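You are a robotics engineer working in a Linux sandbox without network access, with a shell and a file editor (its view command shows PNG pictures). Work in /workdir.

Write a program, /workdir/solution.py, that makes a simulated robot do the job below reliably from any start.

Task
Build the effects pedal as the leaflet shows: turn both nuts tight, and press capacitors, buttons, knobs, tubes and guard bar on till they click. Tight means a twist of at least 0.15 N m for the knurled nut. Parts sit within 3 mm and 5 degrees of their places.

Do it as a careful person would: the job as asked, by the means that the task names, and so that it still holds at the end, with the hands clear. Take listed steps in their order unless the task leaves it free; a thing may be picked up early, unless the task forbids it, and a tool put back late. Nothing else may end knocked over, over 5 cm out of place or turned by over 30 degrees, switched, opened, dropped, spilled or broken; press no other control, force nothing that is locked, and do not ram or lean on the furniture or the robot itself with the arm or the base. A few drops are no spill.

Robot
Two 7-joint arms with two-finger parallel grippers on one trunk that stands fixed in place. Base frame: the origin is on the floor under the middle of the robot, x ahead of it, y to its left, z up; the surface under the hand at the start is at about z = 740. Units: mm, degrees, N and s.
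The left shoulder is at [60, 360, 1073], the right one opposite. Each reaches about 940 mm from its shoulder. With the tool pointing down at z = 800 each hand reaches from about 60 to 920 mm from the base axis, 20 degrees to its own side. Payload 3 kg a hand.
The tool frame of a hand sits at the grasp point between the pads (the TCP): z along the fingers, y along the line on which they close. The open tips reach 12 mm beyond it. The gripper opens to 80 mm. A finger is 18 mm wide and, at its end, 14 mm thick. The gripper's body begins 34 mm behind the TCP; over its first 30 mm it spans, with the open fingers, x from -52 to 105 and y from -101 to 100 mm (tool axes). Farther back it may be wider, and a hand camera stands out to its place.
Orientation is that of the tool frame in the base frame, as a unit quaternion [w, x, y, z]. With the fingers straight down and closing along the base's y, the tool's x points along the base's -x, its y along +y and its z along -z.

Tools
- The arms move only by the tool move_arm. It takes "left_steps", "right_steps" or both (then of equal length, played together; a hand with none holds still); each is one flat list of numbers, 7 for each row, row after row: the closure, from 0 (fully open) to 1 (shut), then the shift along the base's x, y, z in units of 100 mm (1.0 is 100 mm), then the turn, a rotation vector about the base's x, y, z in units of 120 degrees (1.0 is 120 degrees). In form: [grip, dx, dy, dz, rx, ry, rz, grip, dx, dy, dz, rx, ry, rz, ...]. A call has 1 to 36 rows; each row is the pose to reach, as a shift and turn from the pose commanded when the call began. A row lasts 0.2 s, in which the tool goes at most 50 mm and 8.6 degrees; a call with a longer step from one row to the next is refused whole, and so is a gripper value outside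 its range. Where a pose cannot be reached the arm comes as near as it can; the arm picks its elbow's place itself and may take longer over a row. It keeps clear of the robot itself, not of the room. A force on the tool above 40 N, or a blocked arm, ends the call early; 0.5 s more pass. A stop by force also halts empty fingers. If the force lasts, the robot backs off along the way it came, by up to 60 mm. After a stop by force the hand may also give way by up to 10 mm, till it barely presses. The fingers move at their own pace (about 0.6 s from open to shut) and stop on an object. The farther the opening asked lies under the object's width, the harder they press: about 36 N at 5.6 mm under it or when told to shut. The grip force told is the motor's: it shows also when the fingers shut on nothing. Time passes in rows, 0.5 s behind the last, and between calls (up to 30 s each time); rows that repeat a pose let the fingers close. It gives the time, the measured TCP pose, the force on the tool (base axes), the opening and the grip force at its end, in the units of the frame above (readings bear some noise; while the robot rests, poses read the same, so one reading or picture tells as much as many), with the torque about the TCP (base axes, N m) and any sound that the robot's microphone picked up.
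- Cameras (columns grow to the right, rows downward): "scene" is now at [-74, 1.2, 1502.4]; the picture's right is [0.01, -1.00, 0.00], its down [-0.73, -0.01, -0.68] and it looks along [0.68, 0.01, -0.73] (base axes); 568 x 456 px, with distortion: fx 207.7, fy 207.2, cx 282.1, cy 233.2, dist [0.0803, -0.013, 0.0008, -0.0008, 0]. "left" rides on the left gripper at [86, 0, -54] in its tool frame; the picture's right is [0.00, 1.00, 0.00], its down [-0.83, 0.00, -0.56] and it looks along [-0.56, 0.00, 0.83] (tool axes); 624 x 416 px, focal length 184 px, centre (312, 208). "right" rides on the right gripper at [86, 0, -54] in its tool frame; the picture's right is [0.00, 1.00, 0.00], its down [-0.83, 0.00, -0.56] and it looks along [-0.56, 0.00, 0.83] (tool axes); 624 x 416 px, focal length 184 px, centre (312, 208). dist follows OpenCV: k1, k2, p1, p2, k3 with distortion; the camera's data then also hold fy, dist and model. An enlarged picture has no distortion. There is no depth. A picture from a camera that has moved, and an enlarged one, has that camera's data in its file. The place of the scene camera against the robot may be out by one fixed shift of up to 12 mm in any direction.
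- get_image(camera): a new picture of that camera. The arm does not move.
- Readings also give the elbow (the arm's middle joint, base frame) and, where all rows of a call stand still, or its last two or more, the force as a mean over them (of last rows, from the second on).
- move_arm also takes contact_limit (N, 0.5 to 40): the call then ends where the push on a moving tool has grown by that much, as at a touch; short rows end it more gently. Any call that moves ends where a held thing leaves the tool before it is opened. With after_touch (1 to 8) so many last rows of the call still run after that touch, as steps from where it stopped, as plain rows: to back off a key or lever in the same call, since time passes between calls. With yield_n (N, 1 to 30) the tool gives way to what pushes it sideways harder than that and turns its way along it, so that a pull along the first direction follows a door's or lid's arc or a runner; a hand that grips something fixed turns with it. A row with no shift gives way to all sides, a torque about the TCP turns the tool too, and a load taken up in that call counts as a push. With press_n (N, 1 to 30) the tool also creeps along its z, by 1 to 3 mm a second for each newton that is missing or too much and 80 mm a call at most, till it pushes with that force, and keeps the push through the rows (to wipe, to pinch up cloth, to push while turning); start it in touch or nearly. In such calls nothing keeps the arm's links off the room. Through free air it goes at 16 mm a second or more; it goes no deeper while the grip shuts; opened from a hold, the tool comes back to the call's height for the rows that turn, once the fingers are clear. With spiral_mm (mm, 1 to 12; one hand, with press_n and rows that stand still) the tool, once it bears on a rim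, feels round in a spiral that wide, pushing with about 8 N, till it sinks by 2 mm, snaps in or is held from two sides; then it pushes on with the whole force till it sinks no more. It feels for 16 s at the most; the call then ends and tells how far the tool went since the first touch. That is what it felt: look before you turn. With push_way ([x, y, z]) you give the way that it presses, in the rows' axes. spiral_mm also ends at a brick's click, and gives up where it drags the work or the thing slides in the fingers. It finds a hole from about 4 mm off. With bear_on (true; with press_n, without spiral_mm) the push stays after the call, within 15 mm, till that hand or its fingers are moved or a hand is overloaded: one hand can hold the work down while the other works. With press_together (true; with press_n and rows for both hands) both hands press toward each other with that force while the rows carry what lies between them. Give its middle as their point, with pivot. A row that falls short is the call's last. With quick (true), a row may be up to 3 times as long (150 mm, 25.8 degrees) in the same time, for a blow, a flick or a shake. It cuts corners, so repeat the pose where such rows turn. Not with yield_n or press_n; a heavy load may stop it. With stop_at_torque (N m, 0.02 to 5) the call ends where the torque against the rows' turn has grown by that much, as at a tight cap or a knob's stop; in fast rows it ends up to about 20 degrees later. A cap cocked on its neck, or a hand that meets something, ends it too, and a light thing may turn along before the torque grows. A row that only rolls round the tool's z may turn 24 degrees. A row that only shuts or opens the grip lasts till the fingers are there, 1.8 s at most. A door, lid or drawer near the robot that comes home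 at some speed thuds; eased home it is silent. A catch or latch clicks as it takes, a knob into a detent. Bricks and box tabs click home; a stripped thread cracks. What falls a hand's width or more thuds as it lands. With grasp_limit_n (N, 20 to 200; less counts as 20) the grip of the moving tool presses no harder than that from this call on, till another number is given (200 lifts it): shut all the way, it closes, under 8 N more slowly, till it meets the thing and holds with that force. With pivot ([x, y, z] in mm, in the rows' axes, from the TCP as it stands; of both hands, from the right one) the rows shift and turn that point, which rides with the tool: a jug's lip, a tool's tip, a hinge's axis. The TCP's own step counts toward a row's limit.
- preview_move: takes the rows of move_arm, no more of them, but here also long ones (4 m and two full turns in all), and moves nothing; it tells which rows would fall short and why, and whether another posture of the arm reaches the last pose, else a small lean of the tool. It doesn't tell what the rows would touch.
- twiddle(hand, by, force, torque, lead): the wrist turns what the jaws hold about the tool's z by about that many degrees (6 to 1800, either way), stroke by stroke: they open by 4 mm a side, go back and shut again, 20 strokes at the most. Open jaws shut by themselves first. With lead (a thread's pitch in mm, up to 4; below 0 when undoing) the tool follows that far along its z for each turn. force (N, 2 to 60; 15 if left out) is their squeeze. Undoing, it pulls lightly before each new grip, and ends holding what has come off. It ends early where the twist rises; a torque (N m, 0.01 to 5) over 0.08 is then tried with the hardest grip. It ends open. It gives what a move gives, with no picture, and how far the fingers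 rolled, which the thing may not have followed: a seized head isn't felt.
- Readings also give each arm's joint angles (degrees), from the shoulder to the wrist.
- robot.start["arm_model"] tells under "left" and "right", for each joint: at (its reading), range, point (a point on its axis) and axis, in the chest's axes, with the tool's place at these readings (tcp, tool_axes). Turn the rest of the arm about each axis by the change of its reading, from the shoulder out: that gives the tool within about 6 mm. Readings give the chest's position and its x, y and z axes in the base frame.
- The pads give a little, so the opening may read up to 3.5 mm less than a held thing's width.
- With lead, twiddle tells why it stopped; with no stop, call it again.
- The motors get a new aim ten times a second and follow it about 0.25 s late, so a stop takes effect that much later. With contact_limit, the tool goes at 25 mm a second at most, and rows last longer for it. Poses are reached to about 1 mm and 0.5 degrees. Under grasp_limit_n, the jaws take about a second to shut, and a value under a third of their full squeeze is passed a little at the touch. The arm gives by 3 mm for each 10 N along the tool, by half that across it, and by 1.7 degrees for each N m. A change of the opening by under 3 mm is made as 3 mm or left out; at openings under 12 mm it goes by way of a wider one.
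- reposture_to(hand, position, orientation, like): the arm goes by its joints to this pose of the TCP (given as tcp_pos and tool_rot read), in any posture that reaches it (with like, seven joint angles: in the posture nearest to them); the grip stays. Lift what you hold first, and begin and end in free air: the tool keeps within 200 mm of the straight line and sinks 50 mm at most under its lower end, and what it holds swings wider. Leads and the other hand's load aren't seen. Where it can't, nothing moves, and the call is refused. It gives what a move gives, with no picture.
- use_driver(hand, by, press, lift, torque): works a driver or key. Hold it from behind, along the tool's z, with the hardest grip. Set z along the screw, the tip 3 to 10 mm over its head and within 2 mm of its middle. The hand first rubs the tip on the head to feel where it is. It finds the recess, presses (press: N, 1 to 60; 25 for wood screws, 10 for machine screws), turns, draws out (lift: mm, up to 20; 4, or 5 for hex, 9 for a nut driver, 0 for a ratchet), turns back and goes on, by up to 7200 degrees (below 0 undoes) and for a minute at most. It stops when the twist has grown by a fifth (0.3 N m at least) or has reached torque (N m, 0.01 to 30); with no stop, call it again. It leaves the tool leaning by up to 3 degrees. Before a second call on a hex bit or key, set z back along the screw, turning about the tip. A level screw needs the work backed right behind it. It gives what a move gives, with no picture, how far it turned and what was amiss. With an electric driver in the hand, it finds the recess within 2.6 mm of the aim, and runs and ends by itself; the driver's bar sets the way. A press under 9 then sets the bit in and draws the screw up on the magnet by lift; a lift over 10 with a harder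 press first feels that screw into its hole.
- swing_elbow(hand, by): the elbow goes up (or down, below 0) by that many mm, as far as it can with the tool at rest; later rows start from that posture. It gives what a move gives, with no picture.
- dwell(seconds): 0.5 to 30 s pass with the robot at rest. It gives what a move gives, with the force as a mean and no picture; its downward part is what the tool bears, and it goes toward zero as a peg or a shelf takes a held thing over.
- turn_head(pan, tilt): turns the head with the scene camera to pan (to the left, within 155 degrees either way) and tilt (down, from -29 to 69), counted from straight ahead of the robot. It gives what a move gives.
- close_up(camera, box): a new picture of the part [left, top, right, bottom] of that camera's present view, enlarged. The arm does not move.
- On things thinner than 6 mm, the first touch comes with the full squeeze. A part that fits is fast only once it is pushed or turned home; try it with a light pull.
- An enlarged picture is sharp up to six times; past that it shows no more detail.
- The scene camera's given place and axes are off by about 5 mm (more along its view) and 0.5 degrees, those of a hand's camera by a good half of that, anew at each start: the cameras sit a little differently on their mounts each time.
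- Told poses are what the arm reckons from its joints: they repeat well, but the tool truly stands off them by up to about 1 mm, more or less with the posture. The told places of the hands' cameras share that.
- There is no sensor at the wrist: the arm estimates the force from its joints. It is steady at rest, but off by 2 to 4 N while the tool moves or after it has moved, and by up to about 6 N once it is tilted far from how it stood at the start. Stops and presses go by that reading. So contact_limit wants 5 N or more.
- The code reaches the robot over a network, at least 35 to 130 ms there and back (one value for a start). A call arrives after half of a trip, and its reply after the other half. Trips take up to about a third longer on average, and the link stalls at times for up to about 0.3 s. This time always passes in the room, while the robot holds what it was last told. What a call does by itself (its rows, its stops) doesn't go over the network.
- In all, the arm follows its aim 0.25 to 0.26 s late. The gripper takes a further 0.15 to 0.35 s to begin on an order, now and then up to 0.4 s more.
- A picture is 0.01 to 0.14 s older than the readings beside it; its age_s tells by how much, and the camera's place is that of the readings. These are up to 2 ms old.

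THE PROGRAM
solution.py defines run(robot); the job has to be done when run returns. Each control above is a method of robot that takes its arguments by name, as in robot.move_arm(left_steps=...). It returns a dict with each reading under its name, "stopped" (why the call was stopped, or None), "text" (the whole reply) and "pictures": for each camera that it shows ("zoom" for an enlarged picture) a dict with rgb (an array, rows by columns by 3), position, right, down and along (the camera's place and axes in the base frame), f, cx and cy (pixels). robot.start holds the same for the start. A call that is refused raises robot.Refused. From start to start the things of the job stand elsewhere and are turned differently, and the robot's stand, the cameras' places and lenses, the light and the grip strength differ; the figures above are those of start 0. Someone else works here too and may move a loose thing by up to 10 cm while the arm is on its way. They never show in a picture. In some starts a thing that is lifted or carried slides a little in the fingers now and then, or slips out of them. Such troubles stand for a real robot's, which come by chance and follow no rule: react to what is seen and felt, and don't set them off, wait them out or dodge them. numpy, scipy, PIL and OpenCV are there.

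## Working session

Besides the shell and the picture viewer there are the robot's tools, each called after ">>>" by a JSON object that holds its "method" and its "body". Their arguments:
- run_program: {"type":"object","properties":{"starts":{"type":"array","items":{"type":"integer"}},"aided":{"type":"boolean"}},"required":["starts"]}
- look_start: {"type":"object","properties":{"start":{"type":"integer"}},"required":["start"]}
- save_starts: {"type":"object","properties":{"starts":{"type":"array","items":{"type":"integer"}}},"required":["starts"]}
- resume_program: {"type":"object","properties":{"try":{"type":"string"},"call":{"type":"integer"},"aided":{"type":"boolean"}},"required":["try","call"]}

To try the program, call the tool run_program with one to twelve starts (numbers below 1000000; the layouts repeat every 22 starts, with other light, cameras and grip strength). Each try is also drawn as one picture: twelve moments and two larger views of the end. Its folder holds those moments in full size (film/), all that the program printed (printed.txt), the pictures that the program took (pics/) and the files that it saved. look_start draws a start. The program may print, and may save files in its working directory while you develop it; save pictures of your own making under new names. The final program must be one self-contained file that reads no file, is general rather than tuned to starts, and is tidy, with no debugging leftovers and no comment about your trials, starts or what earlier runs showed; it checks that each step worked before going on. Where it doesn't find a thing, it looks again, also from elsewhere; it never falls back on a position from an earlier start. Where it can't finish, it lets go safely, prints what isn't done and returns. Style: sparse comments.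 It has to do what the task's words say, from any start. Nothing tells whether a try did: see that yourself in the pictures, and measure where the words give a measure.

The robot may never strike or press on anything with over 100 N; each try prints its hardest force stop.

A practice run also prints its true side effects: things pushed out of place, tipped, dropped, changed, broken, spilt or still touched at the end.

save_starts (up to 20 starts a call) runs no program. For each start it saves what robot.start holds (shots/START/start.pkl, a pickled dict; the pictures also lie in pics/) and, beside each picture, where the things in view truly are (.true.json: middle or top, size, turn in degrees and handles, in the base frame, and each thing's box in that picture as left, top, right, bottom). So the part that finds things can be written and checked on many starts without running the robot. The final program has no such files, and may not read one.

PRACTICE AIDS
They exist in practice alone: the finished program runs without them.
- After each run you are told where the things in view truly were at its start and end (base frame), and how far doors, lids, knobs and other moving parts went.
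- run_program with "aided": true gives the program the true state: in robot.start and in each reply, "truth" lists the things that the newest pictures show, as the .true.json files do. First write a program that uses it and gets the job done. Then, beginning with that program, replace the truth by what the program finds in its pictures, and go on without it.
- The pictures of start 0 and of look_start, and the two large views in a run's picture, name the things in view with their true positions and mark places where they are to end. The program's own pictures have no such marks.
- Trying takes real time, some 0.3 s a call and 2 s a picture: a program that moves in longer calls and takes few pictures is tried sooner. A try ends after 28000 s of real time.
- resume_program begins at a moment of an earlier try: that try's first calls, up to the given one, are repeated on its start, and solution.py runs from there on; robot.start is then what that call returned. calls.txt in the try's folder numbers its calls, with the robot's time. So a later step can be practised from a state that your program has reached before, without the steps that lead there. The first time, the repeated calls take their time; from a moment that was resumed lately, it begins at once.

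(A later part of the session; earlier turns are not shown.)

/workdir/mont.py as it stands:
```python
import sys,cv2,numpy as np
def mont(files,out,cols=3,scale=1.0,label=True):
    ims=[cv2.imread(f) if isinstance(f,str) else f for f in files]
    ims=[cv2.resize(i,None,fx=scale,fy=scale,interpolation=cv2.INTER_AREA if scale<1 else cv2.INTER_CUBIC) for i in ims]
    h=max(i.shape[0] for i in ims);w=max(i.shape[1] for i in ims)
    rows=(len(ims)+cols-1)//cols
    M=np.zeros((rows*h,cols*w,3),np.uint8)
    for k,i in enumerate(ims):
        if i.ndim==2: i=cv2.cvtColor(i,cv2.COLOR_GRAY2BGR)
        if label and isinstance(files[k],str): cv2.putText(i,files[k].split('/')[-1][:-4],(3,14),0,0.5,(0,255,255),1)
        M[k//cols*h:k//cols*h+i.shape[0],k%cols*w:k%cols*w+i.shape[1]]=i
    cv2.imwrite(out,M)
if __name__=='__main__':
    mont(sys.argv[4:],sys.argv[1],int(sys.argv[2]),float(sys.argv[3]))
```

```bash
cd /workdir; cat src/65_watch.py
```

```text
# ---------------------------------------------------------------- keeping track

# Places for the hands to look from: ahead of the pedal, to its side, above it, and their yaw.
STATIONS = ((-65, 170, 310, 0), (90, 230, 260, 0), (-150, 60, 290, -20), (20, 330, 280, -50))


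class Watcher(Mover):
    """Keeps the picture of the bench up to date."""

    def __init__(self, robot):
        super().__init__(robot)
        self.seats = leaflet_steps()
        self.base = None

    @property
    def pedal(self):
        return [self.base] + [seat.thing for seat in self.seats if seat.thing]

    @property
    def outline(self):
        return np.concatenate([thing.points for thing in self.pedal])

    def member(self, kind):
        return next(thing for thing in self.pedal if thing.kind is kind)

    def place(self, seat):
        return self.member(seat.host).pose @ seat.place

    def pedal_model(self, shown=None):
        """The whole pedal in the frame of its base; with the edges of just one part, if that is given."""
        members = [(thing, self.base.pose.inv @ thing.pose) for thing in self.pedal]
        return Model([Placed(solid, pose) for thing, pose in members for solid in thing.kind.opaque],
                     lambda eye: [moved(np.concatenate(thing.kind.edges(pose.inv @ eye)), pose)
                                  for thing, pose in members if shown in (None, thing)])

    def move_pedal(self, pose):
        for thing in self.pedal[1:]:
            thing.pose = pose @ (self.base.pose.inv @ thing.pose)
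        self.base.pose = pose

    def look_at_pedal(self, arm):
        picture = arm.look(self.outline, 4)
        if arm.load:
            picture.blinds.append((arm.pose @ arm.in_hand, arm.load.kind.solids))
        return picture

    def sight_pedal(self, pictures, radius=6):
        """Takes the pedal's place from pictures; tells whether they show it."""
        model, step, swivel = self.pedal_model(), 2 if radius < 20 else 4, min(radius, 42)
        pose = Pose((*self.base.pose.p[:2], self.bench.level), turn(Z, bearing(self.base.pose.R[:, 0])))
        poses = [pose.nudged(vec(0, 0, 0, 0, 0, yaw)) for yaw in np.arange(-swivel, swivel + 1, 1.5 * step)]
        starts = [pose, sweep(model, poses, pictures, level_shifts(radius, step), step)[0]]
        fit = max((Fit(model, start, pictures, (4, 4, 0.3, 0.1, 0.1, 3), (1.5 * step, 2, 1.2, 0.8, 0.6)) for start in starts),
                  key=lambda f: f.quality)
        log('pedal', [p.id for p in pictures], fit.quality, fit.seen, self.base.pose.gap(fit.pose), 'z', fit.pose.p[2] - self.bench.level)  #DEV
        if fit.quality > 0.4:
            self.move_pedal(fit.pose)
        return fit.quality > 0.4 or radius < 18 and self.sight_pedal(pictures, 18)

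    def relocate_pedal(self):
        for sides, radius in ((None, 18), (None, 130), ([90, 270], 130)):
            if self.sight_pedal([self.view(self.outline, 200 + radius, radius, sides, self.pedal)], radius):
                return
        raise Trouble("the pedal is nowhere to be seen")

    def sight_member(self, thing, pictures, spread):
        """Where one part of the pedal shows, given the place of the rest."""
        model, relative = self.pedal_model(thing), self.base.pose.inv @ thing.pose
        own = Model([Placed(solid, relative.inv) for solid in model.opaque],
                    lambda eye: [moved(e, relative.inv) for e in model.edges(relative @ eye)])
        fit = Fit(own, thing.pose, pictures, spread, (2.5, 1.5, 0.9, 0.6) if spread[2] > 1 else (1.2, 0.8, 0.6))
        log('member', thing.kind.name, fit.quality, fit.seen, thing.pose.gap(fit.pose))  #DEV
        return fit

    def sight_load(self, arm):
        """Takes the load's place between the pads from a picture."""
        kind, tool = arm.load.kind, arm.pose
        expected = tool @ arm.in_hand
        picture = arm.look(expected @ kind.points, 8)
        spread = (3, 3, 3, 4, 4, 4) if kind.big else (1, 0.4, 1, 0.3, 0.5, 0.3)
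        fit = Fit(kind, arm.in_hand, [picture], spread, (2, 1.2, 0.8, 0.5), held=True)
        log('load', picture.id, kind.name, fit.quality, fit.seen, arm.in_hand.gap(aligned(kind, fit.pose, arm.in_hand)), true_of(kind.name, (tool @ fit.pose).p))  #DEV
        if fit.quality < 0.6:
            swung = [Pose(tool.p, turn(tool.R[:, 1], a)) @ Pose(-tool.p) @ expected for a in (0, -6, 6, -12, 12, -20, 20, -30, 30)]
            steps = np.arange(-9.6, 9.7, 1.6)
            spread = (3, 3, 3, 4, 4, 4) if kind.big else (1, 0.4, 1, 0.5, 2, 0.5)
            for start in sweep(kind, swung, [picture], grid(steps, [0], steps) @ tool.R.T, 1.6)[:3]:
                other = Fit(kind, tool.inv @ start, [picture], spread, (2, 1.2, 0.8, 0.5), held=True)
                if other.quality > max(fit.quality + 0.25, 0.65):
                    fit = other
                    log('SLID', fit.quality, fit.seen, arm.in_hand.gap(aligned(kind, fit.pose, arm.in_hand)))  #DEV
        if fit.quality > 0.45:
            arm.in_hand = aligned(kind, fit.pose, arm.in_hand)

    def set_camera(self, arm):
        """Learns how the camera sits on the hand from where it shows the open pads."""
        picture = arm.look(arm.pose @ grid((-9, 9), (-55, 55), (-7, 12)), 4)
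        picture.blinds, model, steps = (), pad_model(arm.width), np.arange(-8, 8.1, 1.25)
        start = sweep(model, [picture.tool], [picture], grid(steps, steps, steps), 1.25)[0]
        fit = Fit(model, start, [picture], (4, 4, 4, 0.2, 0.2, 0.2), (1.5, 1, 0.6, 0.5))
        log('pads', arm.name, fit.quality, picture.tool.gap(fit.pose))  #DEV
        if fit.quality > 0.75:
            arm.mount.pose = fit.pose.inv @ picture.camera
        return fit.quality > 0.75

    def level_camera(self, arm):
        """Turns the camera about the pads till the base lies level; gives the base's pose."""
        tools = [Pose(self.base.pose.p + vec(-back, arm.side * aside, 200) - R @ EYE, R)
                 for back, aside, lean, yaw in grid((55, 90, 130), (0, 50), (0, -15), (0, -25, -50))
                 for R in [turn(Z, yaw * arm.side) @ turn(Y, lean) @ DOWN]]
        tools.sort(key=lambda tool: arm.strain(tool) + angle(tool @ EYE - self.base.pose.p, Z) / 10)
        for tool in tools[:9:4]:
            self.go(arm, tool)
            if self.set_camera(arm):
                break
        picture = arm.look(self.base.points, 18)
        start = locate(BASE, self.base.pose.p, [picture], self.bench, 20).pose
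        fit = Fit(BASE, start, [picture], (5, 5, 5, 1.5, 1.5, 2), (4, 3, 2, 1.2, 0.8, 0.6))
        if fit.quality < 0.4:
            raise Lost("the base is not where it seemed to be")
        tool = picture.tool.p
        level = Pose(tool, swing(fit.pose.axis, Z)) @ Pose(-tool)
        arm.mount.pose = picture.tool.inv @ level @ picture.camera
        log('level', arm.name, fit.quality, (level @ fit.pose).p, rotvec(level.R))  #DEV
        return level @ fit.pose

    def find_base(self):
        for x, y in ((480, 200), (620, 180), (380, 260), (560, 330)):
            found = []
            for arm in self.arms:
                self.travel(arm, Pose((x, arm.side * y, self.bench.level + 330), downward(0)))
            for arm in self.arms:
                picture = arm.look(grid((x - 110, x + 360), (-220, 220), [self.bench.level]))
                if not arm.mount.cast.any():
                    arm.mount.cast = mat_tint(picture, self.bench.cells[::6, ::6].reshape(-1, 3))
                found += View([picture], self.bench).sightings(BASE, 4)
            log('find', [(round(t.score, 2), t.pose.p.round()) for t in found])  #DEV
            if found and best(found).score > 0.4:
                return best(found)
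        raise Trouble("the pedal's base is nowhere to be seen")

    def set_up(self):
        """Finds the pedal's base, learns the cameras from it, and maps the bench around it."""
        self.base = self.find_base()
        self.bench.things = [self.base]
        poses = [self.level_camera(arm) for arm in self.arms]
        self.base.pose = poses[0].toward(poses[1], 0.5)
        self.bench = bench = Bench(self.base.pose.p.copy())
        bench.things, tiles, wide = [self.base], [], []
        for arm, pictures in self.overview(*STATIONS[0]):
            tiles.append(pictures)
            wide.append(arm.look(arm.pose @ grid([0], (-900, 900), [0])))
            arm.mount.cast = mat_tint(wide[-1], bench.middle + grid(range(-130, 131, 10), range(-250, 251, 10), [0]))
        bench.things.append(find_leaflet(bench, wide))
        find_mat(bench, [View(pictures, bench, 0) for pictures in tiles])
        views = [View(pictures, bench) for pictures in tiles]
        wanted = {STAND: 1} | Counter(seat.kind for seat in self.seats if seat.kind is not BAR)
        take_stock(bench, views, wanted)
        bench.things += find_holders(bench, views)
        self.search(wanted, wanted, STATIONS[1:])

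    def overview(self, ahead, aside, height, yaw):
        """Each arm with its pictures of its half of the bench."""
        x, y, z = middle = self.bench.middle
        for arm in self.arms:
            tool = Pose((np.clip(x + ahead, 330, 780), y + arm.side * aside, z + height), downward(yaw * arm.side))
            if np.isfinite(arm.strain(tool)):
                arm.opening = 80
                self.go(arm, tool)
                yield arm, [arm.look(middle + grid(xs, arm.side * vec(*ys), [0]))
                            for xs in ((-240, -5), (-35, 215)) for ys in ((-60, 180), (150, 400))]

    def rounds(self, stations):
        """Views of the bench from one place after another; in between, views on and around the pedal."""
        for k, station in enumerate(stations):
            yield [View(pictures, self.bench) for _, pictures in self.overview(*station)]
            for side in (180, 90, 270, 0) if k == 1 else ():
                pictures = [self.view(self.outline, 210, 45, [side], self.pedal)]
                top = [thing for thing in self.pedal if thing.kind.deck][-1]
                yield [View(pictures, self.bench), View(pictures, self.bench, on=top)]

    def search(self, wanted, needed, stations):
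        """Looks for the wanted things till those of the needed kinds are all found."""
        rounds = self.rounds(stations)
        log('stock', *[f'{t.kind.name[:5]} {t.score:.2f} {t.pose.p.round()}' for t in self.bench.things if not t.fixed])  #DEV
        while any(len(self.bench.of(kind)) < wanted[kind] for kind in needed):
            views = next(rounds, None)
            if views is None:
                return self.bench.mistakes.clear()
            take_stock(self.bench, views, wanted)
            log('stock', *[f'{t.kind.name[:5]} {t.score:.2f} {t.pose.p.round()}' for t in self.bench.things if not t.fixed])  #DEV

    def survey(self, needed):
        """Finds the pedal and the loose parts afresh, above all those of one kind."""
        self.relocate_pedal()
        wanted = {STAND: 1} | Counter(seat.kind for seat in self.seats if seat.kind is not BAR or needed is BAR)
        self.bench.things = [thing for thing in self.bench.things if thing.fixed or thing.kind not in wanted]
        self.search(wanted, [needed], STATIONS)

    def landmark(self, thing):
        """What shows best where a thing is: for the bar its stand, as long as it is in there."""
        stands = self.bench.of(STAND) if thing.kind is BAR and thing.pose.axis[2] > 0.9 else []
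        return next((stand for stand in stands if norm(stood(stand).p - thing.pose.p) < 12), thing)

    def blinded(self, picture, own):
        """The picture, less what other things hide."""
        picture.blinds = [*picture.blinds, *((t.pose, t.kind.opaque) for t in self.bench.things
                                             if t.kind.big and t not in own and t.kind.edges)]
        return picture

    def update(self, thing, pictures, radius=8):
        """Takes a thing's place from close pictures."""
        shown = self.landmark(thing)
        seen = refine(shown, [self.blinded(p, [thing, shown]) for p in pictures], self.bench, radius)
        log('see', thing.kind.name, [p.id for p in pictures], seen.score, seen.pose.p, shown.pose.gap(aligned(seen.kind, seen.pose, shown.pose)), 'tilt', angle(seen.pose.axis, Z), true_of(thing.kind.name, seen.pose.p))  #DEV
        if seen.score < 0.4:
            if not thing.inspected:
                self.bench.mistakes.append((thing.kind, thing.pose.p))
            raise Lost(f"the {thing.kind.name} is not where it was seen")
        shown.pose = aligned(shown.kind, seen.pose, shown.pose)
        if shown is not thing:
            thing.pose = stood(shown)

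    def inspect(self, thing):
        """Makes sure of a thing from close by: where it lies, which end is its top, and what lies next to it."""
        kind, bench = thing.kind, self.bench
        own = [thing, self.landmark(thing)]
        ends = [bearing(s * thing.pose.axis) + a for s in SIDES for a in (-25, 25)]
        plain = kind.round and kind not in (TUBE, NUT)
        sides = ends if plain and abs(thing.pose.axis[2]) < 0.6 else None
        distance = 130 + 0.9 * kind.size
        pictures = [self.view(thing.points, distance, 14 if kind.big else 32, sides, own)]
        self.update(thing, pictures, 10)
        marks = top_marks(thing, pictures[0]) if plain else 1
        tilted = norm(thing.pose.gap(at_rest(kind, thing.pose, bench))[3:]) > (8 if kind.big else 3)
        if abs(marks) < 0.5 or (tilted or kind is BAR) and own[1] is thing:
            first = bearing(pictures[0].camera.p - thing.pose.p)
            ends = [bearing(s * thing.pose.axis) + a for s in SIDES for a in (-30, 0, 30)]
            sides = [side for side in ends if abs(wrap(side - first)) > 40] if abs(marks) < 0.5 else [first - 80, first + 80]
            pictures.append(self.view(thing.points, distance, 25, sides, own))
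            self.update(thing, pictures)
            marks = sum(top_marks(thing, picture) for picture in pictures) if plain else 1
        log('marks', marks)  #DEV
        if marks < 0 or kind in (NUT, TRANSFORMER) and thing.pose.axis[2] < 0:
            thing.pose = flipped(thing.pose)
        for other in bench.things:
            if other not in own and not other.fixed and other.kind is not BAR and other.distance(thing.points).min() < 45:
                fit = Fit(other.kind, other.pose, pictures[:1], (2, 2, 0.5, 2, 2, 3), (2.5, 1.5, 1))
                if fit.quality > 0.55 and fit.seen > 0.4:
                    other.pose = fit.pose
        thing.inspected = True
```

```bash
cd /workdir; cat src/70_job.py
```

```text
# ---------------------------------------------------------------- handling parts


class Handler(Watcher):
    """Picks parts up, passes them from hand to hand and puts them down."""

    def lower(self, arm, goal, way):
        """Goes gently along a way to the goal; gives how far short of it a touch stopped the hand."""
        arm.move(goal, step=3, contact_limit=7)
        return float((goal.p - arm.pose.p) @ way)

    def take(self, arm, thing, grasp):
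        opening = arm.opening
        width = arm.grip(0)
        if not grasp.least < width < grasp.width + 3:
            if width < 3:
                self.bench.mistakes.append((thing.kind, thing.pose.p))
            arm.grip(opening)
            raise Lost(f"the fingers shut at {width:.0f} mm on the {thing.kind.name}")
        arm.load, arm.grasp, arm.in_hand = thing, grasp, arm.pose.inv @ thing.pose
        arm.in_hand.p[1] -= (arm.in_hand @ grasp.hold.p)[1]

    def let_go(self, arm, gap):
        thing, arm.load = arm.load, None
        thing.pose = arm.pose @ arm.in_hand
        self.bench.things.append(thing)
        arm.grip(arm.grasp.width + (4 if arm.grasp.in_holes else gap))

    def pick(self, thing, reach):
        arm, up = reach.arm, reach.grasp.way_out(reach.tool)
        arm.opening = reach.opening
        self.go(arm, reach.tool.shifted(HOVER * up))
        before = thing.pose
        shown = self.landmark(thing)
        if self.bench.screened(shown.points, arm.pose @ EYE, [thing, shown]) < 0.3:
            self.update(thing, [arm.look(shown.points, 10)], 6)
        if norm(before.gap(thing.pose)[:3]) > 7 or norm(before.gap(thing.pose)[3:]) > 12:
            raise Trouble(f"the {thing.kind.name} has moved")
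        tool = thing.pose @ before.inv @ reach.tool
        clear = min(HOVER, thing.bounds[1][2] - (tool @ finger_points(0))[:, 2].min() + 4)
        if reach.grasp.in_holes:
            clear = 10
        arm.move(tool.shifted(HOVER * up), step=10)
        arm.settle(tool.shifted(clear * up))
        short = self.lower(arm, tool, -up)
        log('pick', thing.kind.name, arm.name, 'short', short, arm.pose.gap(tool))  #DEV
        if short > 3:
            arm.failures.append(reach.tool)
            raise Trouble(f"the fingers met something beside the {thing.kind.name}")
        self.take(arm, thing, reach.grasp)
        self.bench.things.remove(thing)
        arm.origin, up = arm.pose @ arm.in_hand, up if shown is thing else Z
        arm.move(arm.pose.shifted(10 * up), step=5)
        arm.move(tool.shifted(HOVER * up), step=12)

    def put_down(self, arm, pose):
        thing = arm.load
        self.go(arm, pose.shifted(HOVER * Z) @ arm.in_hand.inv)
        self.sight_load(arm)
        tool = pose @ arm.in_hand.inv
        arm.settle(tool.shifted(12 * Z))
        self.lower(arm, tool.shifted(-0.8 * Z), -Z)
        self.let_go(arm, 8)
        if arm.grasp.tipped is not None and pose is not arm.origin:
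            thing.pose = at_rest(thing.kind, thing.pose, self.bench)
        thing.inspected = False
        arm.move(arm.pose.shifted(HOVER * arm.grasp.way_out(arm.pose)), step=12)

    def carry(self, thing, onward=None, bench=None):
        """Moves a part to a better place, if there is a way to; tells whether there was."""
        reach = fetching(self.bench, self.arms, thing)
        spot = reach and putting(bench or self.bench, reach.arm, reach.grasp, thing, None if upset(thing) else onward)
        log('CARRY', thing.kind.name, reach and (reach.arm.name, round(float(reach.cost), 1), reach.opening, round(angle(reach.tool.axis, -Z))), 'to', spot and spot.pose.p)  #DEV
        if spot:
            self.pick(thing, reach)
            self.put_down(reach.arm, spot.pose)
            thing.carried = True
        return bool(spot)

    def hand_over(self, giver, grasp):
        """The giver holds the part out aslant, beside the pedal, and the other hand takes it by its top."""
        taker, thing = self.rig.other(giver), giver.load
        y = self.base.pose.p[1]
        centre = vec(590, y - 150 * np.sign(y), self.bench.level + 140)
        yaw = 0 if thing.kind is BAR else 90 * giver.side
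        wanted = Pose(centre, turn(X, 45 * giver.side) @ downward(yaw)) @ grasp.hold.inv
        self.go(giver, min((wanted @ Pose(R=turn(Z, a)) @ giver.grasp.hold for a in (0, 180)), key=lambda t: t.axis[2]))
        self.sight_load(giver)
        thing.pose = aligned(thing.kind, giver.pose @ giver.in_hand, wanted)
        out, depth = thing.pose.axis, 18 if thing.kind is BAR else thing.kind.half
        taker.opening = grasp.width + 14
        self.travel(taker, (thing.pose @ grasp.hold).shifted((depth + 72) * out))
        try:
            taker.move((thing.pose @ grasp.hold).shifted((depth + 22) * out), step=15)
            picture = taker.look(thing.points, 8)
            fit = Fit(thing.kind, thing.pose, [picture], (1.5, 1.5, 1.5, 1, 1, 1), (3, 2, 1.2, 0.8, 0.5))
            log('handover', picture.id, fit.quality, fit.seen, thing.pose.gap(fit.pose), true_of(thing.kind.name, fit.pose.p))  #DEV
            if fit.quality > 0.35:
                thing.pose = aligned(thing.kind, fit.pose, thing.pose)
            tool = thing.pose @ grasp.hold
            taker.settle(tool.shifted((depth + 3) * out))
            self.lower(taker, tool, -out)
            taker.settle(tool)
            self.take(taker, thing, grasp)
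        except Trouble:
            taker.move(taker.pose.shifted(70 * out), step=15)
            raise
        giver.load = None
        taker.origin = next((stood(stand) for stand in self.bench.of(STAND) if thing.kind is BAR), None)
        giver.grip(giver.grasp.width + 14)
        giver.move(giver.pose.shifted(-70 * giver.pose.axis), step=20)
        self.park(giver)
        return taker

    def free_hands(self):
        """Lifts the hands clear, and puts down what they hold."""
        for arm in self.arms:
            if room(self.bench, arm.pose, arm.width) < 10:
                way = arm.grasp.way_out(arm.pose) if arm.grasp else rise(arm.pose)
                arm.move(arm.pose.shifted(HOVER * way), step=10)
        for arm in self.arms:
            if arm.load:
                spot = putting(self.bench, arm, arm.grasp, arm.load)
                if not spot and not arm.origin:
                    raise Trouble(f"there is no place for the {arm.load.kind.name}")
                if not spot and arm.load.kind is BAR:
                    arm.origin = min(alike(BAR, arm.origin), key=lambda pose: arm.strain(pose @ arm.in_hand.inv))
                self.put_down(arm, spot.pose if spot else arm.origin)


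# ---------------------------------------------------------------- fitting parts

TORQUE = 0.3
RUN_DOWN = 2050


class Fitter(Handler):
    """Takes a held part into its seat and makes it fast."""

    def planner(self, kind):
        seats = [self.place(seat) for seat in self.seats if seat.kind is kind and not seat.thing]
        return Planner(self.bench, self.arms, kind, seats)

    @property
    def clicked(self):
        return "snap" in self.rig.heard or "click" in self.rig.heard

    def peek(self, arm, tool, target):
        """A pose near the tool's from which the camera looks down past the load onto the target."""
        back = -unit(tool.R[:, 0] * vec(1, 1, 0))
        P, options = target + grid((-30, 0, 30), (-30, 0, 30), [0]), []
        for shift, height in grid((0, 30, 60, 90, 120, 150), (30, 60, 90, 130)):
            pose = tool.shifted(shift * back + height * Z)
            eye = pose @ EYE
            load = pose @ arm.in_hand
            cost = (arm.strain(pose) + angle(eye - target, Z) / 10 + norm(pose.p - tool.p) / 50
                    + 10 * hidden(load.inv @ P, load.inv @ eye, arm.load.kind.solids, -3).mean()
                    + 10 * np.mean((P - eye) @ back < -0.15 * (eye[2] - target[2])))
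            options.append((cost + 20 * ramp(self.leeway(arm, pose), 12, 4), pose))
        return min(options, key=lambda option: option[0])[1]

    def line_up(self, arm):
        """Brings the load just over a seat; gives that seat and how the part is turned in it."""
        kind = arm.load.kind
        reach = self.planner(kind).seating(arm, arm.grasp)
        if not reach:
            raise Trouble(f"the {arm.name} hand can't bring the {kind.name} to its place")
        seat = min((s for s in self.seats if s.kind is kind and not s.thing), key=lambda s: norm(self.place(s).p - reach.pose.p))
        attitude = self.place(seat).inv @ reach.pose

        def over():
            return (self.place(seat) @ attitude).shifted((seat.entry + 12) * Z) @ arm.in_hand.inv

        self.go(arm, self.peek(arm, over(), self.place(seat).p))
        pictures = [self.look_at_pedal(arm)]
        if not self.sight_pedal(pictures):
            raise Lost("the pedal is not where it was")
        self.sight_load(arm)
        self.travel(arm, over())
        self.sight_load(arm)
        if kind is not COVER:
            pictures.append(self.look_at_pedal(arm))
            if not self.sight_pedal(pictures, 0):
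                raise Lost("the pedal is not where it was")
        host = self.member(seat.host)
        fit = self.sight_member(host, pictures, (0.5, 0.5, 0.05, 0.02, 0.02, 0.3))
        if fit.quality > 0.5:
            host.pose = fit.pose
        return seat, attitude

    def insert(self, arm, seat, tool):
        """Lowers the load into its seat, feeling round where it rests on a rim; tells whether it went in."""
        def above():
            return arm.pose.p[2] - tool.p[2]

        play = 8.5 if seat.kind is NUT else 2.5
        arm.settle(tool.shifted((seat.entry + 2.5) * Z))
        self.rig.heard = ""
        self.lower(arm, tool.shifted(-3 * Z), -Z)
        log('lower', seat.kind.name, arm.pose.p - tool.p, self.clicked)  #DEV
        if seat.snaps and not self.clicked:
            arm.push(10)
            log('pressed', 10, arm.pose.p - tool.p, self.clicked)  #DEV
        before = np.inf
        while not self.clicked and play < above() < before - 1.5:
            before = above()
            DEV['tag'] = 'rim'; arm.look(self.place(seat).p, 30 if not seat.kind.big else 80)  #DEV
            arm.push(12, spiral_mm=3)
            log('SPIRAL', arm.pose.p - tool.p, self.clicked)  #DEV
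        for force in (20, 30):
            if seat.snaps and not self.clicked and above() > -4:
                arm.push(force)
                log('pressed', force, arm.pose.p - tool.p, self.clicked)  #DEV
        dragged = (arm.pose.p - tool.p) * vec(1, 1, 0)
        if norm(dragged) > 2.5:
            self.move_pedal(self.base.pose.shifted(dragged))
        return self.clicked or -4 < above() < play

    def seat_load(self, arm):
        """Brings the load into a seat and lets go of it; gives that seat."""
        thing = arm.load
        for _ in range(3):
            seat, attitude = self.line_up(arm)
            try:
                inserted = self.insert(arm, seat, self.place(seat) @ attitude @ arm.in_hand.inv)
            except Lost as slip:
                thing.pose = (self.place(seat) @ attitude).shifted(0.6 * seat.entry * Z)
                self.bench.things.append(thing)
                raise Trouble(str(slip)) from slip
            if inserted:
                self.let_go(arm, 10 if thing.kind is NUT else 4.4)
                thing.pose, thing.fixed, seat.thing = self.place(seat) @ attitude, True, thing
                return seat
            log('RETRY')  #DEV
            arm.move(arm.pose.shifted((seat.entry + 10) * Z), step=6)
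        raise Trouble(f"the {thing.kind.name} does not go into its place")

    def run_down(self, arm, p):
        """Spins the nut under the hand most of the way down its thread, with a light grip."""
        opening, left = arm.opening, RUN_DOWN
        while left > 30:
            arm.roll(p + 1.8 * Z, 130)
            arm.grip(0, squeeze=20)
            stroke = -arm.roll(p + 1.1 * Z, max(-130, 130 - left))
            log('nut stroke', stroke, arm.width, arm.pose.p - p, arm.force)  #DEV
            arm.grip(opening)
            left -= max(stroke, 60)

    def tighten(self, arm, p):
        """Turns the nut under the hand till the twist reaches the torque; tells whether it did."""
        for _ in range(4):
            arm.move(Pose((*arm.pose.p[:2], p[2] + 1.5), arm.pose.R), step=3)
            reply = self.rig.call("twiddle", hand=arm.name, by=480, lead=1, torque=TORQUE)
            log('nut above', (arm.pose.p - p), arm.width)  #DEV
            arm.opening = arm.width
            if "torque asked" in reply["text"]:
                return True
        return False

    def press_home(self, arm, tool):
        """Presses a part that stands in its seat with the shut fingertips; tells whether it clicked."""
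        self.rig.heard = ""
        self.lower(arm, tool.shifted(-5 * Z), -Z)
        for force in (20, 30):
            if not self.clicked:
                arm.push(force)
        log('PRESS HOME', arm.pose.p - tool.p, self.clicked)  #DEV
        return self.clicked

    def shown_at(self, thing, arm, sides):
        """The pose in which pictures show a part that has just been let go, or None if it is not about its seat."""
        pictures = [self.look_at_pedal(arm)]
        for aside in (0, *sides):
            if aside:
                side = bearing(pictures[0].camera.p - thing.pose.p) + aside
                pictures.append(self.view(self.outline, 190, 4, [side], self.pedal))
            if self.sight_pedal(pictures):
                fit = self.sight_member(thing, pictures, (0.7, 0.7, 4, 2, 2, 2))
                if fit.quality > 0.45:
                    return fit.pose
        return None

    def check(self, arm, seat, fast):
        """Lifts the hand off a part, and judges it by its looks and by whether it felt fast."""
        thing = seat.thing
        arm.move(arm.pose.shifted((HOVER + 20) * arm.grasp.way_out(arm.pose)), step=12)
        DEV['tag'] = 'done'  #DEV
        clicked = seat.snaps and fast
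        shown = self.shown_at(thing, arm, () if clicked else (70, -70))
        off = shown and thing.pose.gap(shown)
        there = shown and norm(off[:3]) < 2.5 and norm(off[3:]) < 3
        seat.done = clicked or there and (fast or seat.snaps and seat.tries > 0 and off[2] < 1)
        seat.tries += 1
        log('DONE' if seat.done else 'NOT DONE', thing.kind.name, true_of(thing.kind.name, thing.pose.p), 't', DEV['t'])  #DEV
        if seat.done and not seat.snaps and thing.kind is not NUT:
            thing.pose = shown
        started = shown and norm(off[:2]) < 2.5 and norm(off[3:]) < 6 and (seat.snaps and seat.tries < 2 or thing.kind is NUT)
        if not seat.done and not started:
            thing.pose, thing.fixed, seat.thing, seat.tries = shown or thing.pose, False, None, 0
            raise Trouble(f"the {thing.kind.name} does not sit in its place")

    def mount(self, arm):
        seat = self.seat_load(arm)
        fast = self.clicked or not seat.snaps
        if seat.kind is NUT:
            p = vec(*arm.pose.p[:2], (seat.thing.pose @ arm.grasp.hold).p[2])
            self.run_down(arm, p)
            fast = self.tighten(arm, p)
        self.check(arm, seat, fast)

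    def finish(self, seat):
        """Goes back to a part that is in its seat but not yet fast."""
        thing = seat.thing
        grasps = seating_grasps(NUT)[:1] if seat.kind is NUT else pressing_grasps(seat.kind)
        reach = best_reach(self.bench, [(arm, grasp, grasp.cost) for arm in self.arms for grasp in grasps],
                           alike(seat.kind, thing.pose), own=thing)
        if not reach:
            raise Trouble(f"no hand gets at the {seat.kind.name}")
        arm, hold = reach.arm, thing.pose.inv @ reach.tool
        arm.grasp, arm.opening = reach.grasp, reach.opening
        self.go(arm, reach.tool.shifted(HOVER * Z))
        if not self.sight_pedal([self.look_at_pedal(arm)]):
            raise Lost("the pedal is not where it was")
        tool = thing.pose @ hold
        arm.settle(tool.shifted((seat.entry + 3) * Z))
        if seat.kind is NUT:
            fast = self.lower(arm, tool.shifted(1.5 * Z), -Z) < 3 and self.tighten(arm, tool.p)
        else:
            fast = self.press_home(arm, tool)
        self.check(arm, seat, fast)


# ---------------------------------------------------------------- the job


class Job(Fitter):
    """Works through the leaflet, and gets over what comes between."""

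    def __init__(self, robot):
        super().__init__(robot)
        self.current, self.misses = None, Counter()

    def loose(self, kind):
        return [thing for thing in self.bench.of(kind) if not thing.fixed]

    def advance(self, kind):
        """Takes one part of a kind a stage further, if one is left: to its seat, or to where it can be taken for it."""
        seats = [seat for seat in self.seats if seat.kind is kind and not seat.done]
        started = next((seat for seat in seats if seat.thing), None)
        if started:
            self.finish(started)
        elif seats:
            self.bring(kind)
        return bool(seats)

    def bring(self, kind):
        if not self.loose(kind):
            self.misses[kind] += 1
            raise (Lost if self.misses[kind] < 3 else Stuck)(f"no {kind.name} is to be found")
        planner = self.planner(kind)
        thing = self.current = min(self.loose(kind), key=lambda t: t.setbacks - t.score - t.inspected / 2)
        if not thing.inspected:
            self.inspect(thing)
        reach = planner.pick(thing, thing.pose)
        log('PLAN', kind.name, thing.pose.p, reach and (reach.arm.name, round(float(reach.cost), 1), reach.opening), 't', DEV['t'])  #DEV
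        awkward = not reach or reach.cost > 14 and not thing.carried and kind is not BAR
        if awkward and self.carry(thing, lambda pose: planner.pick(thing, pose)):
            return
        if not reach:
            return self.make_room(thing)
        arm, lying = reach.arm, planner.lying(thing.pose)
        self.pick(thing, reach)
        if lying:
            arm = self.hand_over(arm, planner.taking(self.rig.other(arm)).grasp)
        self.mount(arm)

    def make_room(self, thing):
        """Moves away a neighbour that keeps the hands from a part."""
        def gap(other):
            return other.distance(thing.points).min()

        def in_the_way(others):
            return fetching(self.bench.with_things(t for t in self.bench.things if t not in others), self.arms, thing)

        near = sorted((t for t in self.bench.things if t is not thing and not t.fixed and gap(t) < 100), key=gap)
        if near and in_the_way(near):
            other = self.current = next((t for t in near if in_the_way([t])), near[0])
            self.inspect(other)
            if self.carry(other):
                return
        raise Trouble(f"there is no way to take the {thing.kind.name}")

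    def grown(self, thing):
        """The bench with the pedal as it will be when it is the part's turn, and a little nearer to the part."""
        things = [t for t in self.bench.things if t not in self.pedal and (t.fixed or t.kind.round or t.kind is BAR)]
        hosts = {BASE: self.base.pose.shifted(4 * unit((thing.pose.p - self.base.pose.p) * vec(1, 1, 0)))}
        things.append(Thing(BASE, hosts[BASE]))
        for seat in self.seats[:max(k for k, s in enumerate(self.seats) if s.kind is thing.kind)]:
            hosts[seat.kind] = hosts[seat.host] @ seat.place
            things.append(Thing(seat.kind, hosts[seat.kind]))
        return self.bench.with_things(things)

    def endangered(self, thing):
        """Whether a small part lies so close to the pedal that the hands couldn't get at it later."""
        if not thing.kind.round or thing.fixed or self.base.distance(thing.points).min() > 100:
            return False
        reach = fetching(self.grown(thing), self.arms, thing)
        return not reach or reach.cost > 12

    def clear_around(self):
        """Moves away one endangered part; tells whether there was one."""
        for thing in [t for t in self.bench.things if not t.cleared and t.setbacks < 2]:
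            thing.cleared = not self.endangered(thing)
            if not thing.cleared:
                log('CLEAR', thing.kind.name, thing.pose.p)  #DEV
                self.current = thing
                self.inspect(thing)
                grown = self.grown(thing)
                self.carry(thing, bench=grown.with_things({*grown.things, *self.bench.things}))
                thing.cleared = True
                return True
        return False

    def persist(self, step, kind, tries):
        """Repeats a step while it finds work. After a trouble frees the hands, and looks round if things have moved."""
        stale = None
        for _ in range(tries):
            self.current = None
            try:
                self.free_hands()
                if stale:
                    self.survey(stale)
                    stale = None
                if not step():
                    return True
            except Trouble as trouble:
                log('TROUBLE', trouble)  #DEV
                if isinstance(trouble, Lost):
                    stale = self.current.kind if self.current else stale or kind
                if self.current:
                    self.current.setbacks, self.current.inspected = self.current.setbacks + 1, False
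            except (AttributeError, TypeError, ValueError, IndexError, KeyError, NameError, StopIteration, cv2.error):  #DEV
                log('BUG', __import__('traceback').format_exc())  #DEV
        return False

    def work(self):
        if not self.persist(self.set_up, None, 3):
            raise Stuck("the pedal's base is not to be found")
        dump_bench(self)  #DEV
        for kind, count in Counter(seat.kind for seat in self.seats).items():
            if kind in (BOARD, COVER):
                self.persist(self.clear_around, kind, 10)
            if not self.persist(lambda: self.advance(kind), kind, 6 + 7 * count):
                raise Stuck(f"the {kind.name} could not be fitted")

    def withdraw(self):
        for arm in self.arms:
            self.park(arm)


def run(robot):
    job = Job(robot)
    DEV['job'] = job  #DEV
    try:
        job.work()
    except Stuck as reason:
        print("Stopped:", reason)
    job.persist(job.withdraw, None, 3)
    missing = [seat.kind.name for seat in job.seats if not seat.done]
    print("Not done: " + ", ".join(missing) if missing else "The pedal is built.")
```

```bash
cd /workdir; cat dev/lib.py; echo ------; cat dev/tb.py; echo ------; cat dev/b2.py | head -40; echo -----; cat dev/ins.py; ls dev runs
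```

```text
import sys,glob,pickle,os,importlib,types
sys.path.insert(0,'/workdir'); sys.path.insert(0,'/workdir/dev')
from mont import mont
for _f in sorted(glob.glob('/workdir/src/*.py')): exec(compile(open(_f).read(),_f,'exec'))
np.set_printoptions(precision=2,suppress=True,linewidth=170)
def bgr(pic,g=0.7): return np.ascontiguousarray((255*(pic.rgb[...,::-1]/255.)**g).astype(np.uint8))
def overlay(pic,model,pose,im=None,col=None,up=1):
    im=bgr(pic) if im is None else im
    t=Trace(pic,model,pose)
    if len(t.P)==0: return im
    t.match(2); m=t.misses(pose)
    for uv,w,e in zip(t.uv,t.weight,m):
        cv2.circle(im,(int(round(uv[0]*4)),int(round(uv[1]*4))),4,col or ((0,255,0) if w>0.5 and abs(e)<1.5 else (255,0,255)),-1,cv2.LINE_AA,2)
    return im
def crop(im,uv,w,h,z=1):
    M=np.array([[z,0,w/2-z*uv[0]],[0,z,h/2-z*uv[1]]],float); return cv2.warpAffine(im,M,(w,h),flags=cv2.INTER_LINEAR)
def orthop(pic,O,ex,ey,ru,rv,res=0.2,grid=10):
    u=np.arange(ru[0],ru[1],res); v=np.arange(rv[1],rv[0],-res)
    P=np.array(O,float)+u[None,:,None]*np.array(ex,float)+v[:,None,None]*np.array(ey,float)
    im=cv2.remap(bgr(pic),pic.project(P).astype(np.float32),None,cv2.INTER_CUBIC)
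    o=im.copy()
    for g in range(int(np.ceil(ru[0]/grid))*grid,int(ru[1])+1,grid):
        x=int(round((g-ru[0])/res)); cv2.line(o,(x,0),(x,im.shape[0]),(0,255,0),1); cv2.putText(im,str(g),(x+2,10),0,0.35,(0,255,255))
    for g in range(int(np.ceil(rv[0]/grid))*grid,int(rv[1])+1,grid):
        y=int(round((rv[1]-g)/res)); cv2.line(o,(0,y),(im.shape[1],y),(0,255,0),1); cv2.putText(im,str(g),(1,y-2),0,0.35,(0,255,255))
    return cv2.addWeighted(im,0.75,o,0.25,0)
def fitdims(dims,items,mounts,reaches=(4,2.5,1.5,1,0.6,0.5),fixed=()):
    """items: list of (pose,[pics]); fits dims, poses, mounts"""
    keys=[k for k in dims if k not in fixed]; dims=dict(dims); poses=[i[1] for i in items]
    nm=len(mounts); d0=dict(dims); base=[m.error for m in mounts]
    x=np.zeros(len(keys)+6*len(items)+6*nm)
    def un(x):
        d=dict(d0); d.update({k:d0[k]+v for k,v in zip(keys,x)}); o=len(keys)
        return d,[p.nudged(x[o+6*i:o+6*i+6]) for i,p in enumerate(poses)],[b.nudged(x[o+6*len(items)+6*i:][:6]) for i,b in enumerate(base)]
    for reach in reaches:
        d,ps,ms=un(x)
        for m,e in zip(mounts,ms): m.error=e
        tr=[]
        for i,(make,_,pics,_) in enumerate(items):
            for p in pics:
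                mod=make(d); t=Trace(p,mod,ps[i])
                if len(t.P)<4: continue
                t.match(max(2,round(reach*p.scale(ps[i].p))))
                eye=ps[i].inv@p.camera.p; E=np.concatenate(mod.edges(eye))[:,0]
                from scipy.spatial import cKDTree
                idx=cKDTree(E).query(t.P)[1]; D=[]
                for k in keys:
                    for h in (1e-3,-1e-3):
                        dd=dict(d); dd[k]+=h; E2=np.concatenate(make(dd).edges(eye))[:,0]
                        if E2.shape==E.shape: D.append((E2-E)[idx]/h); break
                    else: D.append(0*t.P)
                tr.append((i,t,t.P.copy(),np.array(D).reshape(len(keys),len(t.P),3)))
        x0=x.copy()
        def mis(x):
            _,ps,ms=un(x); out=[]
            for i,t,P,D in tr:
                t.P=P+np.tensordot((x-x0)[:len(keys)],D,1)
                e=ms[mounts.index(t.picture.mount)] if t.picture.mount in mounts else t.picture.mount.error
                out.append(t.misses(ps[i],t.picture.told@e))
            return np.concatenate(out)
        w=np.concatenate([t.weight for _,t,_,_ in tr])
        x=solve(mis,w,[max(1,reaches[0]/2)]*len(keys)+[v for i in items for v in i[3]]+[3,3,3,.3,.3,.3]*nm,x,max(1,reach*1.2))
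        r=mis(x); print('reach',reach,'q',np.mean(w/(1+(r/1.5)**4)).round(2),end='; ')
    d,ps,ms=un(x)
    for m,e in zip(mounts,ms): m.error=e
    print(); print({k:round(float(v),2) for k,v in d.items()})
    for p,i in zip(ps,items):
        if i[3][0]>.01: print('pose',p.p,rotvec(p.R))
    for m in mounts: print('mount',m.error.p,rotvec(m.error.R))
    return d,ps
import json
class FakeArm:
    def __init__(s,n): s.name=n
KINDS={k.name:k for k in (BASE,BOARD,COVER,STAND,BAR,LEAFLET,TRANSFORMER,NUT,TUBE,CAPACITOR,BUTTON,CREAM_KNOB,YELLOW_KNOB,TEAL_KNOB)}
def load(run,mounts=None,use_saved=True):
    if not run.startswith('/'): run='/workdir/runs/'+run.replace('/','_start')
    idx=pickle.load(open(run+'/index.pkl','rb')); files=sorted(glob.glob(run+'/pics/*_zoom.png'),key=lambda f:int(os.path.basename(f).split('_')[0]))
    class L:
        def __len__(s): return min(len(idx),len(files))
        def __getitem__(s,i):
            e=idx[i]; d=json.load(open(files[i][:-4]+'.json')); d['rgb']=cv2.imread(files[i])[...,::-1]; tool=Pose(*e['tool'])
            if 'cam' in e: m=Mount(Pose(*e['cam'])); m.cast=e['cast']
            else: m=Mount(tool.inv@Pose(d['position'],Rotation.from_matrix(np.array([d['right'],d['down'],d['along']]).T).as_matrix())@Pose(*e['mount']))
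            p=Picture(d,m,tool,[(Pose(*a),hand_solids(w)) for a,w in e['arms']]); p.tag=e['tag']; p.hand=e['hand']; p.truth=e['truth']; p.id=i; p.e=e
            k=0 if e['hand']=='left' else 1; p.width_mm=e['arms'][k][1]
            p.load=e.get('loads',[0,0])[k]; p.load=p.load and (KINDS[p.load[0]],Pose(*p.load[1:]))
            return p
        def tagged(s,t,hand=None): return [s[i] for i in range(len(s)) if idx[i]['tag'].startswith(t) and hand in(None,idx[i]['hand'])]
    l=L(); l.idx=idx; return l
def bench_of(pic):
    e=pic.e; base=[t for t in e['things'] if t[0]=='base'][0]; b=Bench(vec(*base[1][:2],e['level'])); b.mat=Pose(b.middle+vec(-20,0,0)); b.half=vec(169,348.5); b.bare=b.inside(b.cells)>4
    for n,p,R,f in e['things']: t=Thing(KINDS[n],Pose(p,R)); t.pose=t.pose.shifted(40*Z*(n=='guard bar' and R[2,2]>.9 and not f and p[2]<e['level']+10)); t.fixed=f; b.things.append(t)
    return b
DATA=[0,1,2,3,8,9,10,13,17,18]
def true_things(s):
    import truth; return truth.things(s%22)
def true_base(s): return np.array([t['centre'] for t in true_things(s) if 'base' in t['name']][0])-[0,0,34]
------
from lib import *
import re
def tube_set(runs):
    out=[]
    for run in runs:
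        L=load(run)
        for l in open('/workdir/runs/'+run.replace('/','_start')+'/log.txt'):
            m=re.match(r'see tube \[([\d, ]+)\] (\S+) \[([^\]]*)\]',l)
            if not m: continue
            ids=[int(v) for v in m[1].split(',')]; p=L[ids[-1]]; near=np.array(m[3].split(),float)
            ts=[t for t in p.truth or [] if 'tube' in t['name']]
            if not ts: continue
            t=min(ts,key=lambda t:norm(np.array(t['centre'])-near))
            pri=min([th for th in p.e['things'] if th[0]=='tube'],key=lambda th:norm(th[1]-near))
            out.append(dict(run=run,ids=ids,score=float(m[2]),true=t,prior=Pose(pri[1],pri[2]),pics=[L[i] for i in ids]))
    return out
if __name__=='__main__':
    D=tube_set(['012/%d'%s for s in (0,1,5,9,10,12,13,14,16,17)])
    print(len(D))
    for d in D: print(d['run'],d['ids'],d['score'],d['true']['centre'],d['true']['tilt'],d['true']['yaw'],'prior',d['prior'].p,round(bearing(d['prior'].axis)),round(angle(d['prior'].axis,Z)), 'view',round(angle(d['pics'][-1].camera.p-d['prior'].p,d['prior'].axis)),round(norm(d['pics'][-1].camera.p-d['prior'].p))) if d['score']<0.62 else 0
    print(np.percentile([d['score'] for d in D],[10,25,50,75,90])); print(D[0]['true'])
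    ims=[]
    for d in D:
        if (d['run'],d['ids'][0]) in (('012/0',446),('012/13',146)): ims.append(overlay(d['pics'][0],TUBE,d['prior'],im=bgr(d['pics'][0],0.55)))
    cv2.imwrite('/tmp/a.png',np.hstack(ims))
------
from lib import *
import time
def true_bar(p):
    t=[t for t in p.truth if 'bar' in t['name']]; return t and (t[0]['centre'],t[0]['tilt'],t[0]['yaw'])
def full_bench(run,pic):
    b=bench_of(pic); d=pickle.load(open('/workdir/runs/'+run.replace('/','_start')+'/bench.pkl','rb'))
    b.mat=Pose(*d['mat']); b.half=d['half']; b.bare=np.unpackbits(d['bare'])[:b.bare.size].reshape(b.bare.shape)>0
    for n,p,R,s in d['things']:
        if n=='holder':
            so=Post(s['r'],s['z']) if 'r' in s else Box(*zip(s['lo'],s['hi']))
            b.things.append(Thing(Kind('holder',[so],None,None,[],0,30,[]),Pose(p,R)))
    return b
if __name__=='__main__':
  L=load('012/1')
  for lo in (172,176,180,184,188,192,196):
    pics=[L[i] for i in range(lo,lo+4)]
    print(lo,[tuple(p.camera.p.round()) for p in pics][::3])
-----
import re,glob,sys,numpy as np
for d in sorted(sum([glob.glob(f'/workdir/runs/{a}_start*') for a in sys.argv[1:]],[])):
    L=open(d+'/log.txt').read().split('\n'); cur=None; out=[]; ld=''
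    for l in L:
        l=re.sub(r'\s+',' ',l).replace('[ ','[').replace(' ]',']').replace('. ',' ').replace('.]',']')
        if l.startswith('load '): ld=(re.search(r'TRUE d (\[.*?\]) tilt (\d+)',l) or [0,'',''])[1]; q=l.split('[')[0].split()[-2]
        if l.startswith('lower '): cur=[l[6:].replace(' False','').replace(' True','*'),'ld',q,ld]; out.append(cur)
        elif cur is not None and l.startswith(('pressed','SPIRAL','RETRY')): cur.append(l.replace('pressed ','p').replace(' False','').replace(' True','*'))
        elif l.startswith(('DONE','NOT DONE')) and cur is not None: cur.append(l.split('TRUE')[0].split()[0]); cur=None
    print(d[-11:],len(out))
    for c in out:
        if any('SPIRAL' in x or 'RETRY' in x or x=='NOT' for x in c): print('   ',*c)
dev:
b1.py
b2.py
b3.py
b4.py
b5.py
c1.py
c2.py
c3.py
c4.py
c5.py
c6.py
c7.py
e1.py
e2.py
e3.py
f1.py
f2.py
f3.py
h1.py
ins.py
j7.py
j7b.py
k1.py
k2.py
k3.py
k4.py
lib.py
lshow.py
m1.py
m2.py
m3.py
m4.py
meas.py
mini.py
mounts.pkl
mshow.py
n1.py
n2.py
p1.py
p2.py
pshow.py
s1.py
s2.py
s3.py
s4.py
s5.py
show.py
t.py
t1.py
t2.py
tb.py
tb2.py
v1.py
v2.py
v3.py
v4.py
x1.py

runs:
003_start0
004_start0
005_start0
006_start14
007_start0
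007_start1
007_start10
007_start11
007_start13
007_start17
007_start18
007_start2
007_start3
007_start8
007_start9
008_start1
008_start14
008_start5
009_start1
009_start14
009_start5
010_start0
010_start13
010_start14
010_start2
010_start5
010_start9
011_start2
011_start9
012_start0
012_start1
012_start10
012_start12
012_start13
012_start14
012_start16
012_start17
012_start5
012_start9
013_start14
014_start14
015_start14
016_start14
017_start0
017_start1
017_start10
017_start11
017_start2
017_start3
017_start4
017_start5
017_start6
017_start7
017_start8
017_start9
018_start0
018_start1
018_start10
018_start11
018_start2
018_start3
018_start4
018_start5
018_start6
018_start7
018_start8
018_start9
```

```bash
cd /workdir; python dev/ins.py 018 | cut -c1-170 | head -90
```

```text
/018_start0 14
    capacitor [0.2 0.9 5] ld 0.63 [-0.3 -0.4 -0.9] p10 [0.6 1 4.9] SPIRAL [1.4 2.1 1.4] p20 [2.1 2.4 0.3] p30 [2.8 3.6 -2.7] NOT
    nut [1.1 -0.6 12.3] ld 0.95 [-0.5 0.1 -1.4] SPIRAL [-1.5 1.6 6.6] DONE
    nut [-0.5 0.4 6.4] ld 0.94 [0 -0.4 -1.5] NOT
    button [-0.1 0.3 6.7] ld 0.99 [0.6 -0.2 -0.1] p10 [0.8 0.7 6.6] SPIRAL [-1.6 -0.1 -1.3]* DONE
/018_start1 15
    nut [0.5 0.5 12] ld 0.88 [0.3 0.1 -0.7] SPIRAL [-0.7 -0.2 6.2] DONE
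018_start10 3
    capacitor [1.4 0.1 5.6] ld 0.84 [-0.3 0.4 -0.6] p10 [1.5 -0 5.5] SPIRAL [0.6 2.4 1.3] p20 [0.3 2.3 0.2]* DONE
018_start11 16
    capacitor [0.5 -0.3 4.9] ld 0.73 [0.1 0.6 -0.8] p10 [0.5 -0.3 4.9] SPIRAL [-3.7 -3.7 1.1] p20 [-3.2 -3.4 -0.4]* DONE
    button [0.4 -0.3 7.1] ld 0.93 [0.2 -0 -1] p10 [0.6 -0 6.8] SPIRAL [-0.8 0.7 -0.9]* DONE
    yellow knob [0.1 -0.3 6.6] ld 0.59 [-2.8 -7.6 1.8] p10 [0.8 -0 6.3] SPIRAL [-1.3 -2.3 -4.4] RETRY
    yellow knob [-0.8 0.1 6.6] ld 0.69 [-2.8 -6.2 1.6] p10 [0.5 0.2 6.4] SPIRAL [1.9 -4.6 -4.9] RETRY
    yellow knob [0.8 -0.4 7.1] ld 0.71 [-2 -6.3 1.9] p10 [1.2 -0.1 6.7] SPIRAL [2.9 -4 -4.2] RETRY
/018_start2 7
    nut [-0.7 0.9 17.9] ld 0.82 [-2.9 -103.2 -33.1] SPIRAL [-0.5 1.1 16.7]* NOT
/018_start3 6
    capacitor [0 -0.2 4.3] ld 0.66 [-0 0.9 -0.2] p10 [0.4 -0.7 4.2] SPIRAL [1 -1.2 -0.6]* DONE
/018_start4 5
    capacitor [-0.2 -0.2 4.7] ld 0.8 [-1.1 1 -0.1] p10 [1.3 -2.3 3.1] SPIRAL [-3.1 -4.8 0.6] p20 [-2.2 -5.2 -0.8] p30 [-1.5 -6.2 -6.1] RETRY
    capacitor [0.6 0 7.3] ld 0.13 [-1.6 3.4 6.3] p10 [1 -1 4.1] SPIRAL [-2 -12.1 -0.6] p20 [-1.8 -12.3 -0.9] p30 [-1.5 -12.4 -1] NOT
/018_start5 11
    capacitor [1.1 0.4 5.1] ld 0.75 [-0.4 -0.7 -1.5] p10 [1 0.5 5.1] SPIRAL [-3.5 -2.9 1.2] p20 [-2.5 -2.5 -0.3]* DONE
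    capacitor [0.6 0.3 5] ld 0.87 [0.3 0.1 -0.3] p10 [0.5 0.1 4.9] SPIRAL [-1.2 -1.5 -0]* DONE
    nut [0.2 0.3 10.9] ld 0.95 [1 0.7 -0.8] SPIRAL [-1.3 -0.2 5.5] DONE
    button [0.5 0.1 6.7] ld 1.0 [0.6 -0.5 -0.7] p10 [0.8 0.4 6.5] SPIRAL [-1.7 0.9 -1.3]* DONE
    yellow knob [0.5 0.7 23.1] ld 0.97 [-0.4 0.3 -0.8] p10 [0.2 1 6.7] SPIRAL [0.1 1.6 -0.2]* DONE
/018_start6 15
    capacitor [-0 -0.9 4.6] ld 0.68 [-0.7 -0 -0.5] p10 [0.2 -0.8 4.4] SPIRAL [0.7 0.9 -0.3]* DONE
    nut [0.5 -0.5 11.9] ld 0.92 [0.3 0.8 -0.7] SPIRAL [-6.1 0.3 6.4] DONE
    button [0.5 0.7 6.7] ld 1.0 [-0.9 0.7 -0.8] p10 [0.6 0.8 6.6] SPIRAL [0.6 -1.9 -1.4]* DONE
    guard bar [-0.2 0.6 5.5] ld 0.82 [-1.1 -4.4 -6.1] p10 [1 0.5 5.3] SPIRAL [3.3 -4.5 -0.7] p20 [6.8 -4.6 -1.4] p30 [8 -4.8 -2.1] NOT
/018_start7 15
    capacitor [-0.5 -0.3 4.9] ld 0.71 [-0 0.6 1] p10 [0.4 -0.7 4.8] SPIRAL [-2.5 -1.3 -0.4]* DONE
    capacitor [0.1 0.2 5] ld 0.7 [-0.2 -0.7 -1.1] p10 [0.7 0.9 4.7] SPIRAL [-0.8 3.9 2.6] SPIRAL [1 6 -0.5] p20 [1.6 6.2 -0.7] p30 [2 7.2 -1.8] NOT
    nut [0 0.6 11.2] ld 0.93 [0.4 -0.8 -0.4] SPIRAL [-0.1 0.2 5.8] DONE
    guard bar [0.6 -0.2 5.9] ld 0.85 [0.5 -2.6 -6.2] p10 [1.7 -0.1 5.8] SPIRAL [0.4 3.9 -0.7] p20 [1.2 4.4 -2.1]* DONE
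/018_start8 13
/018_start9 1
```

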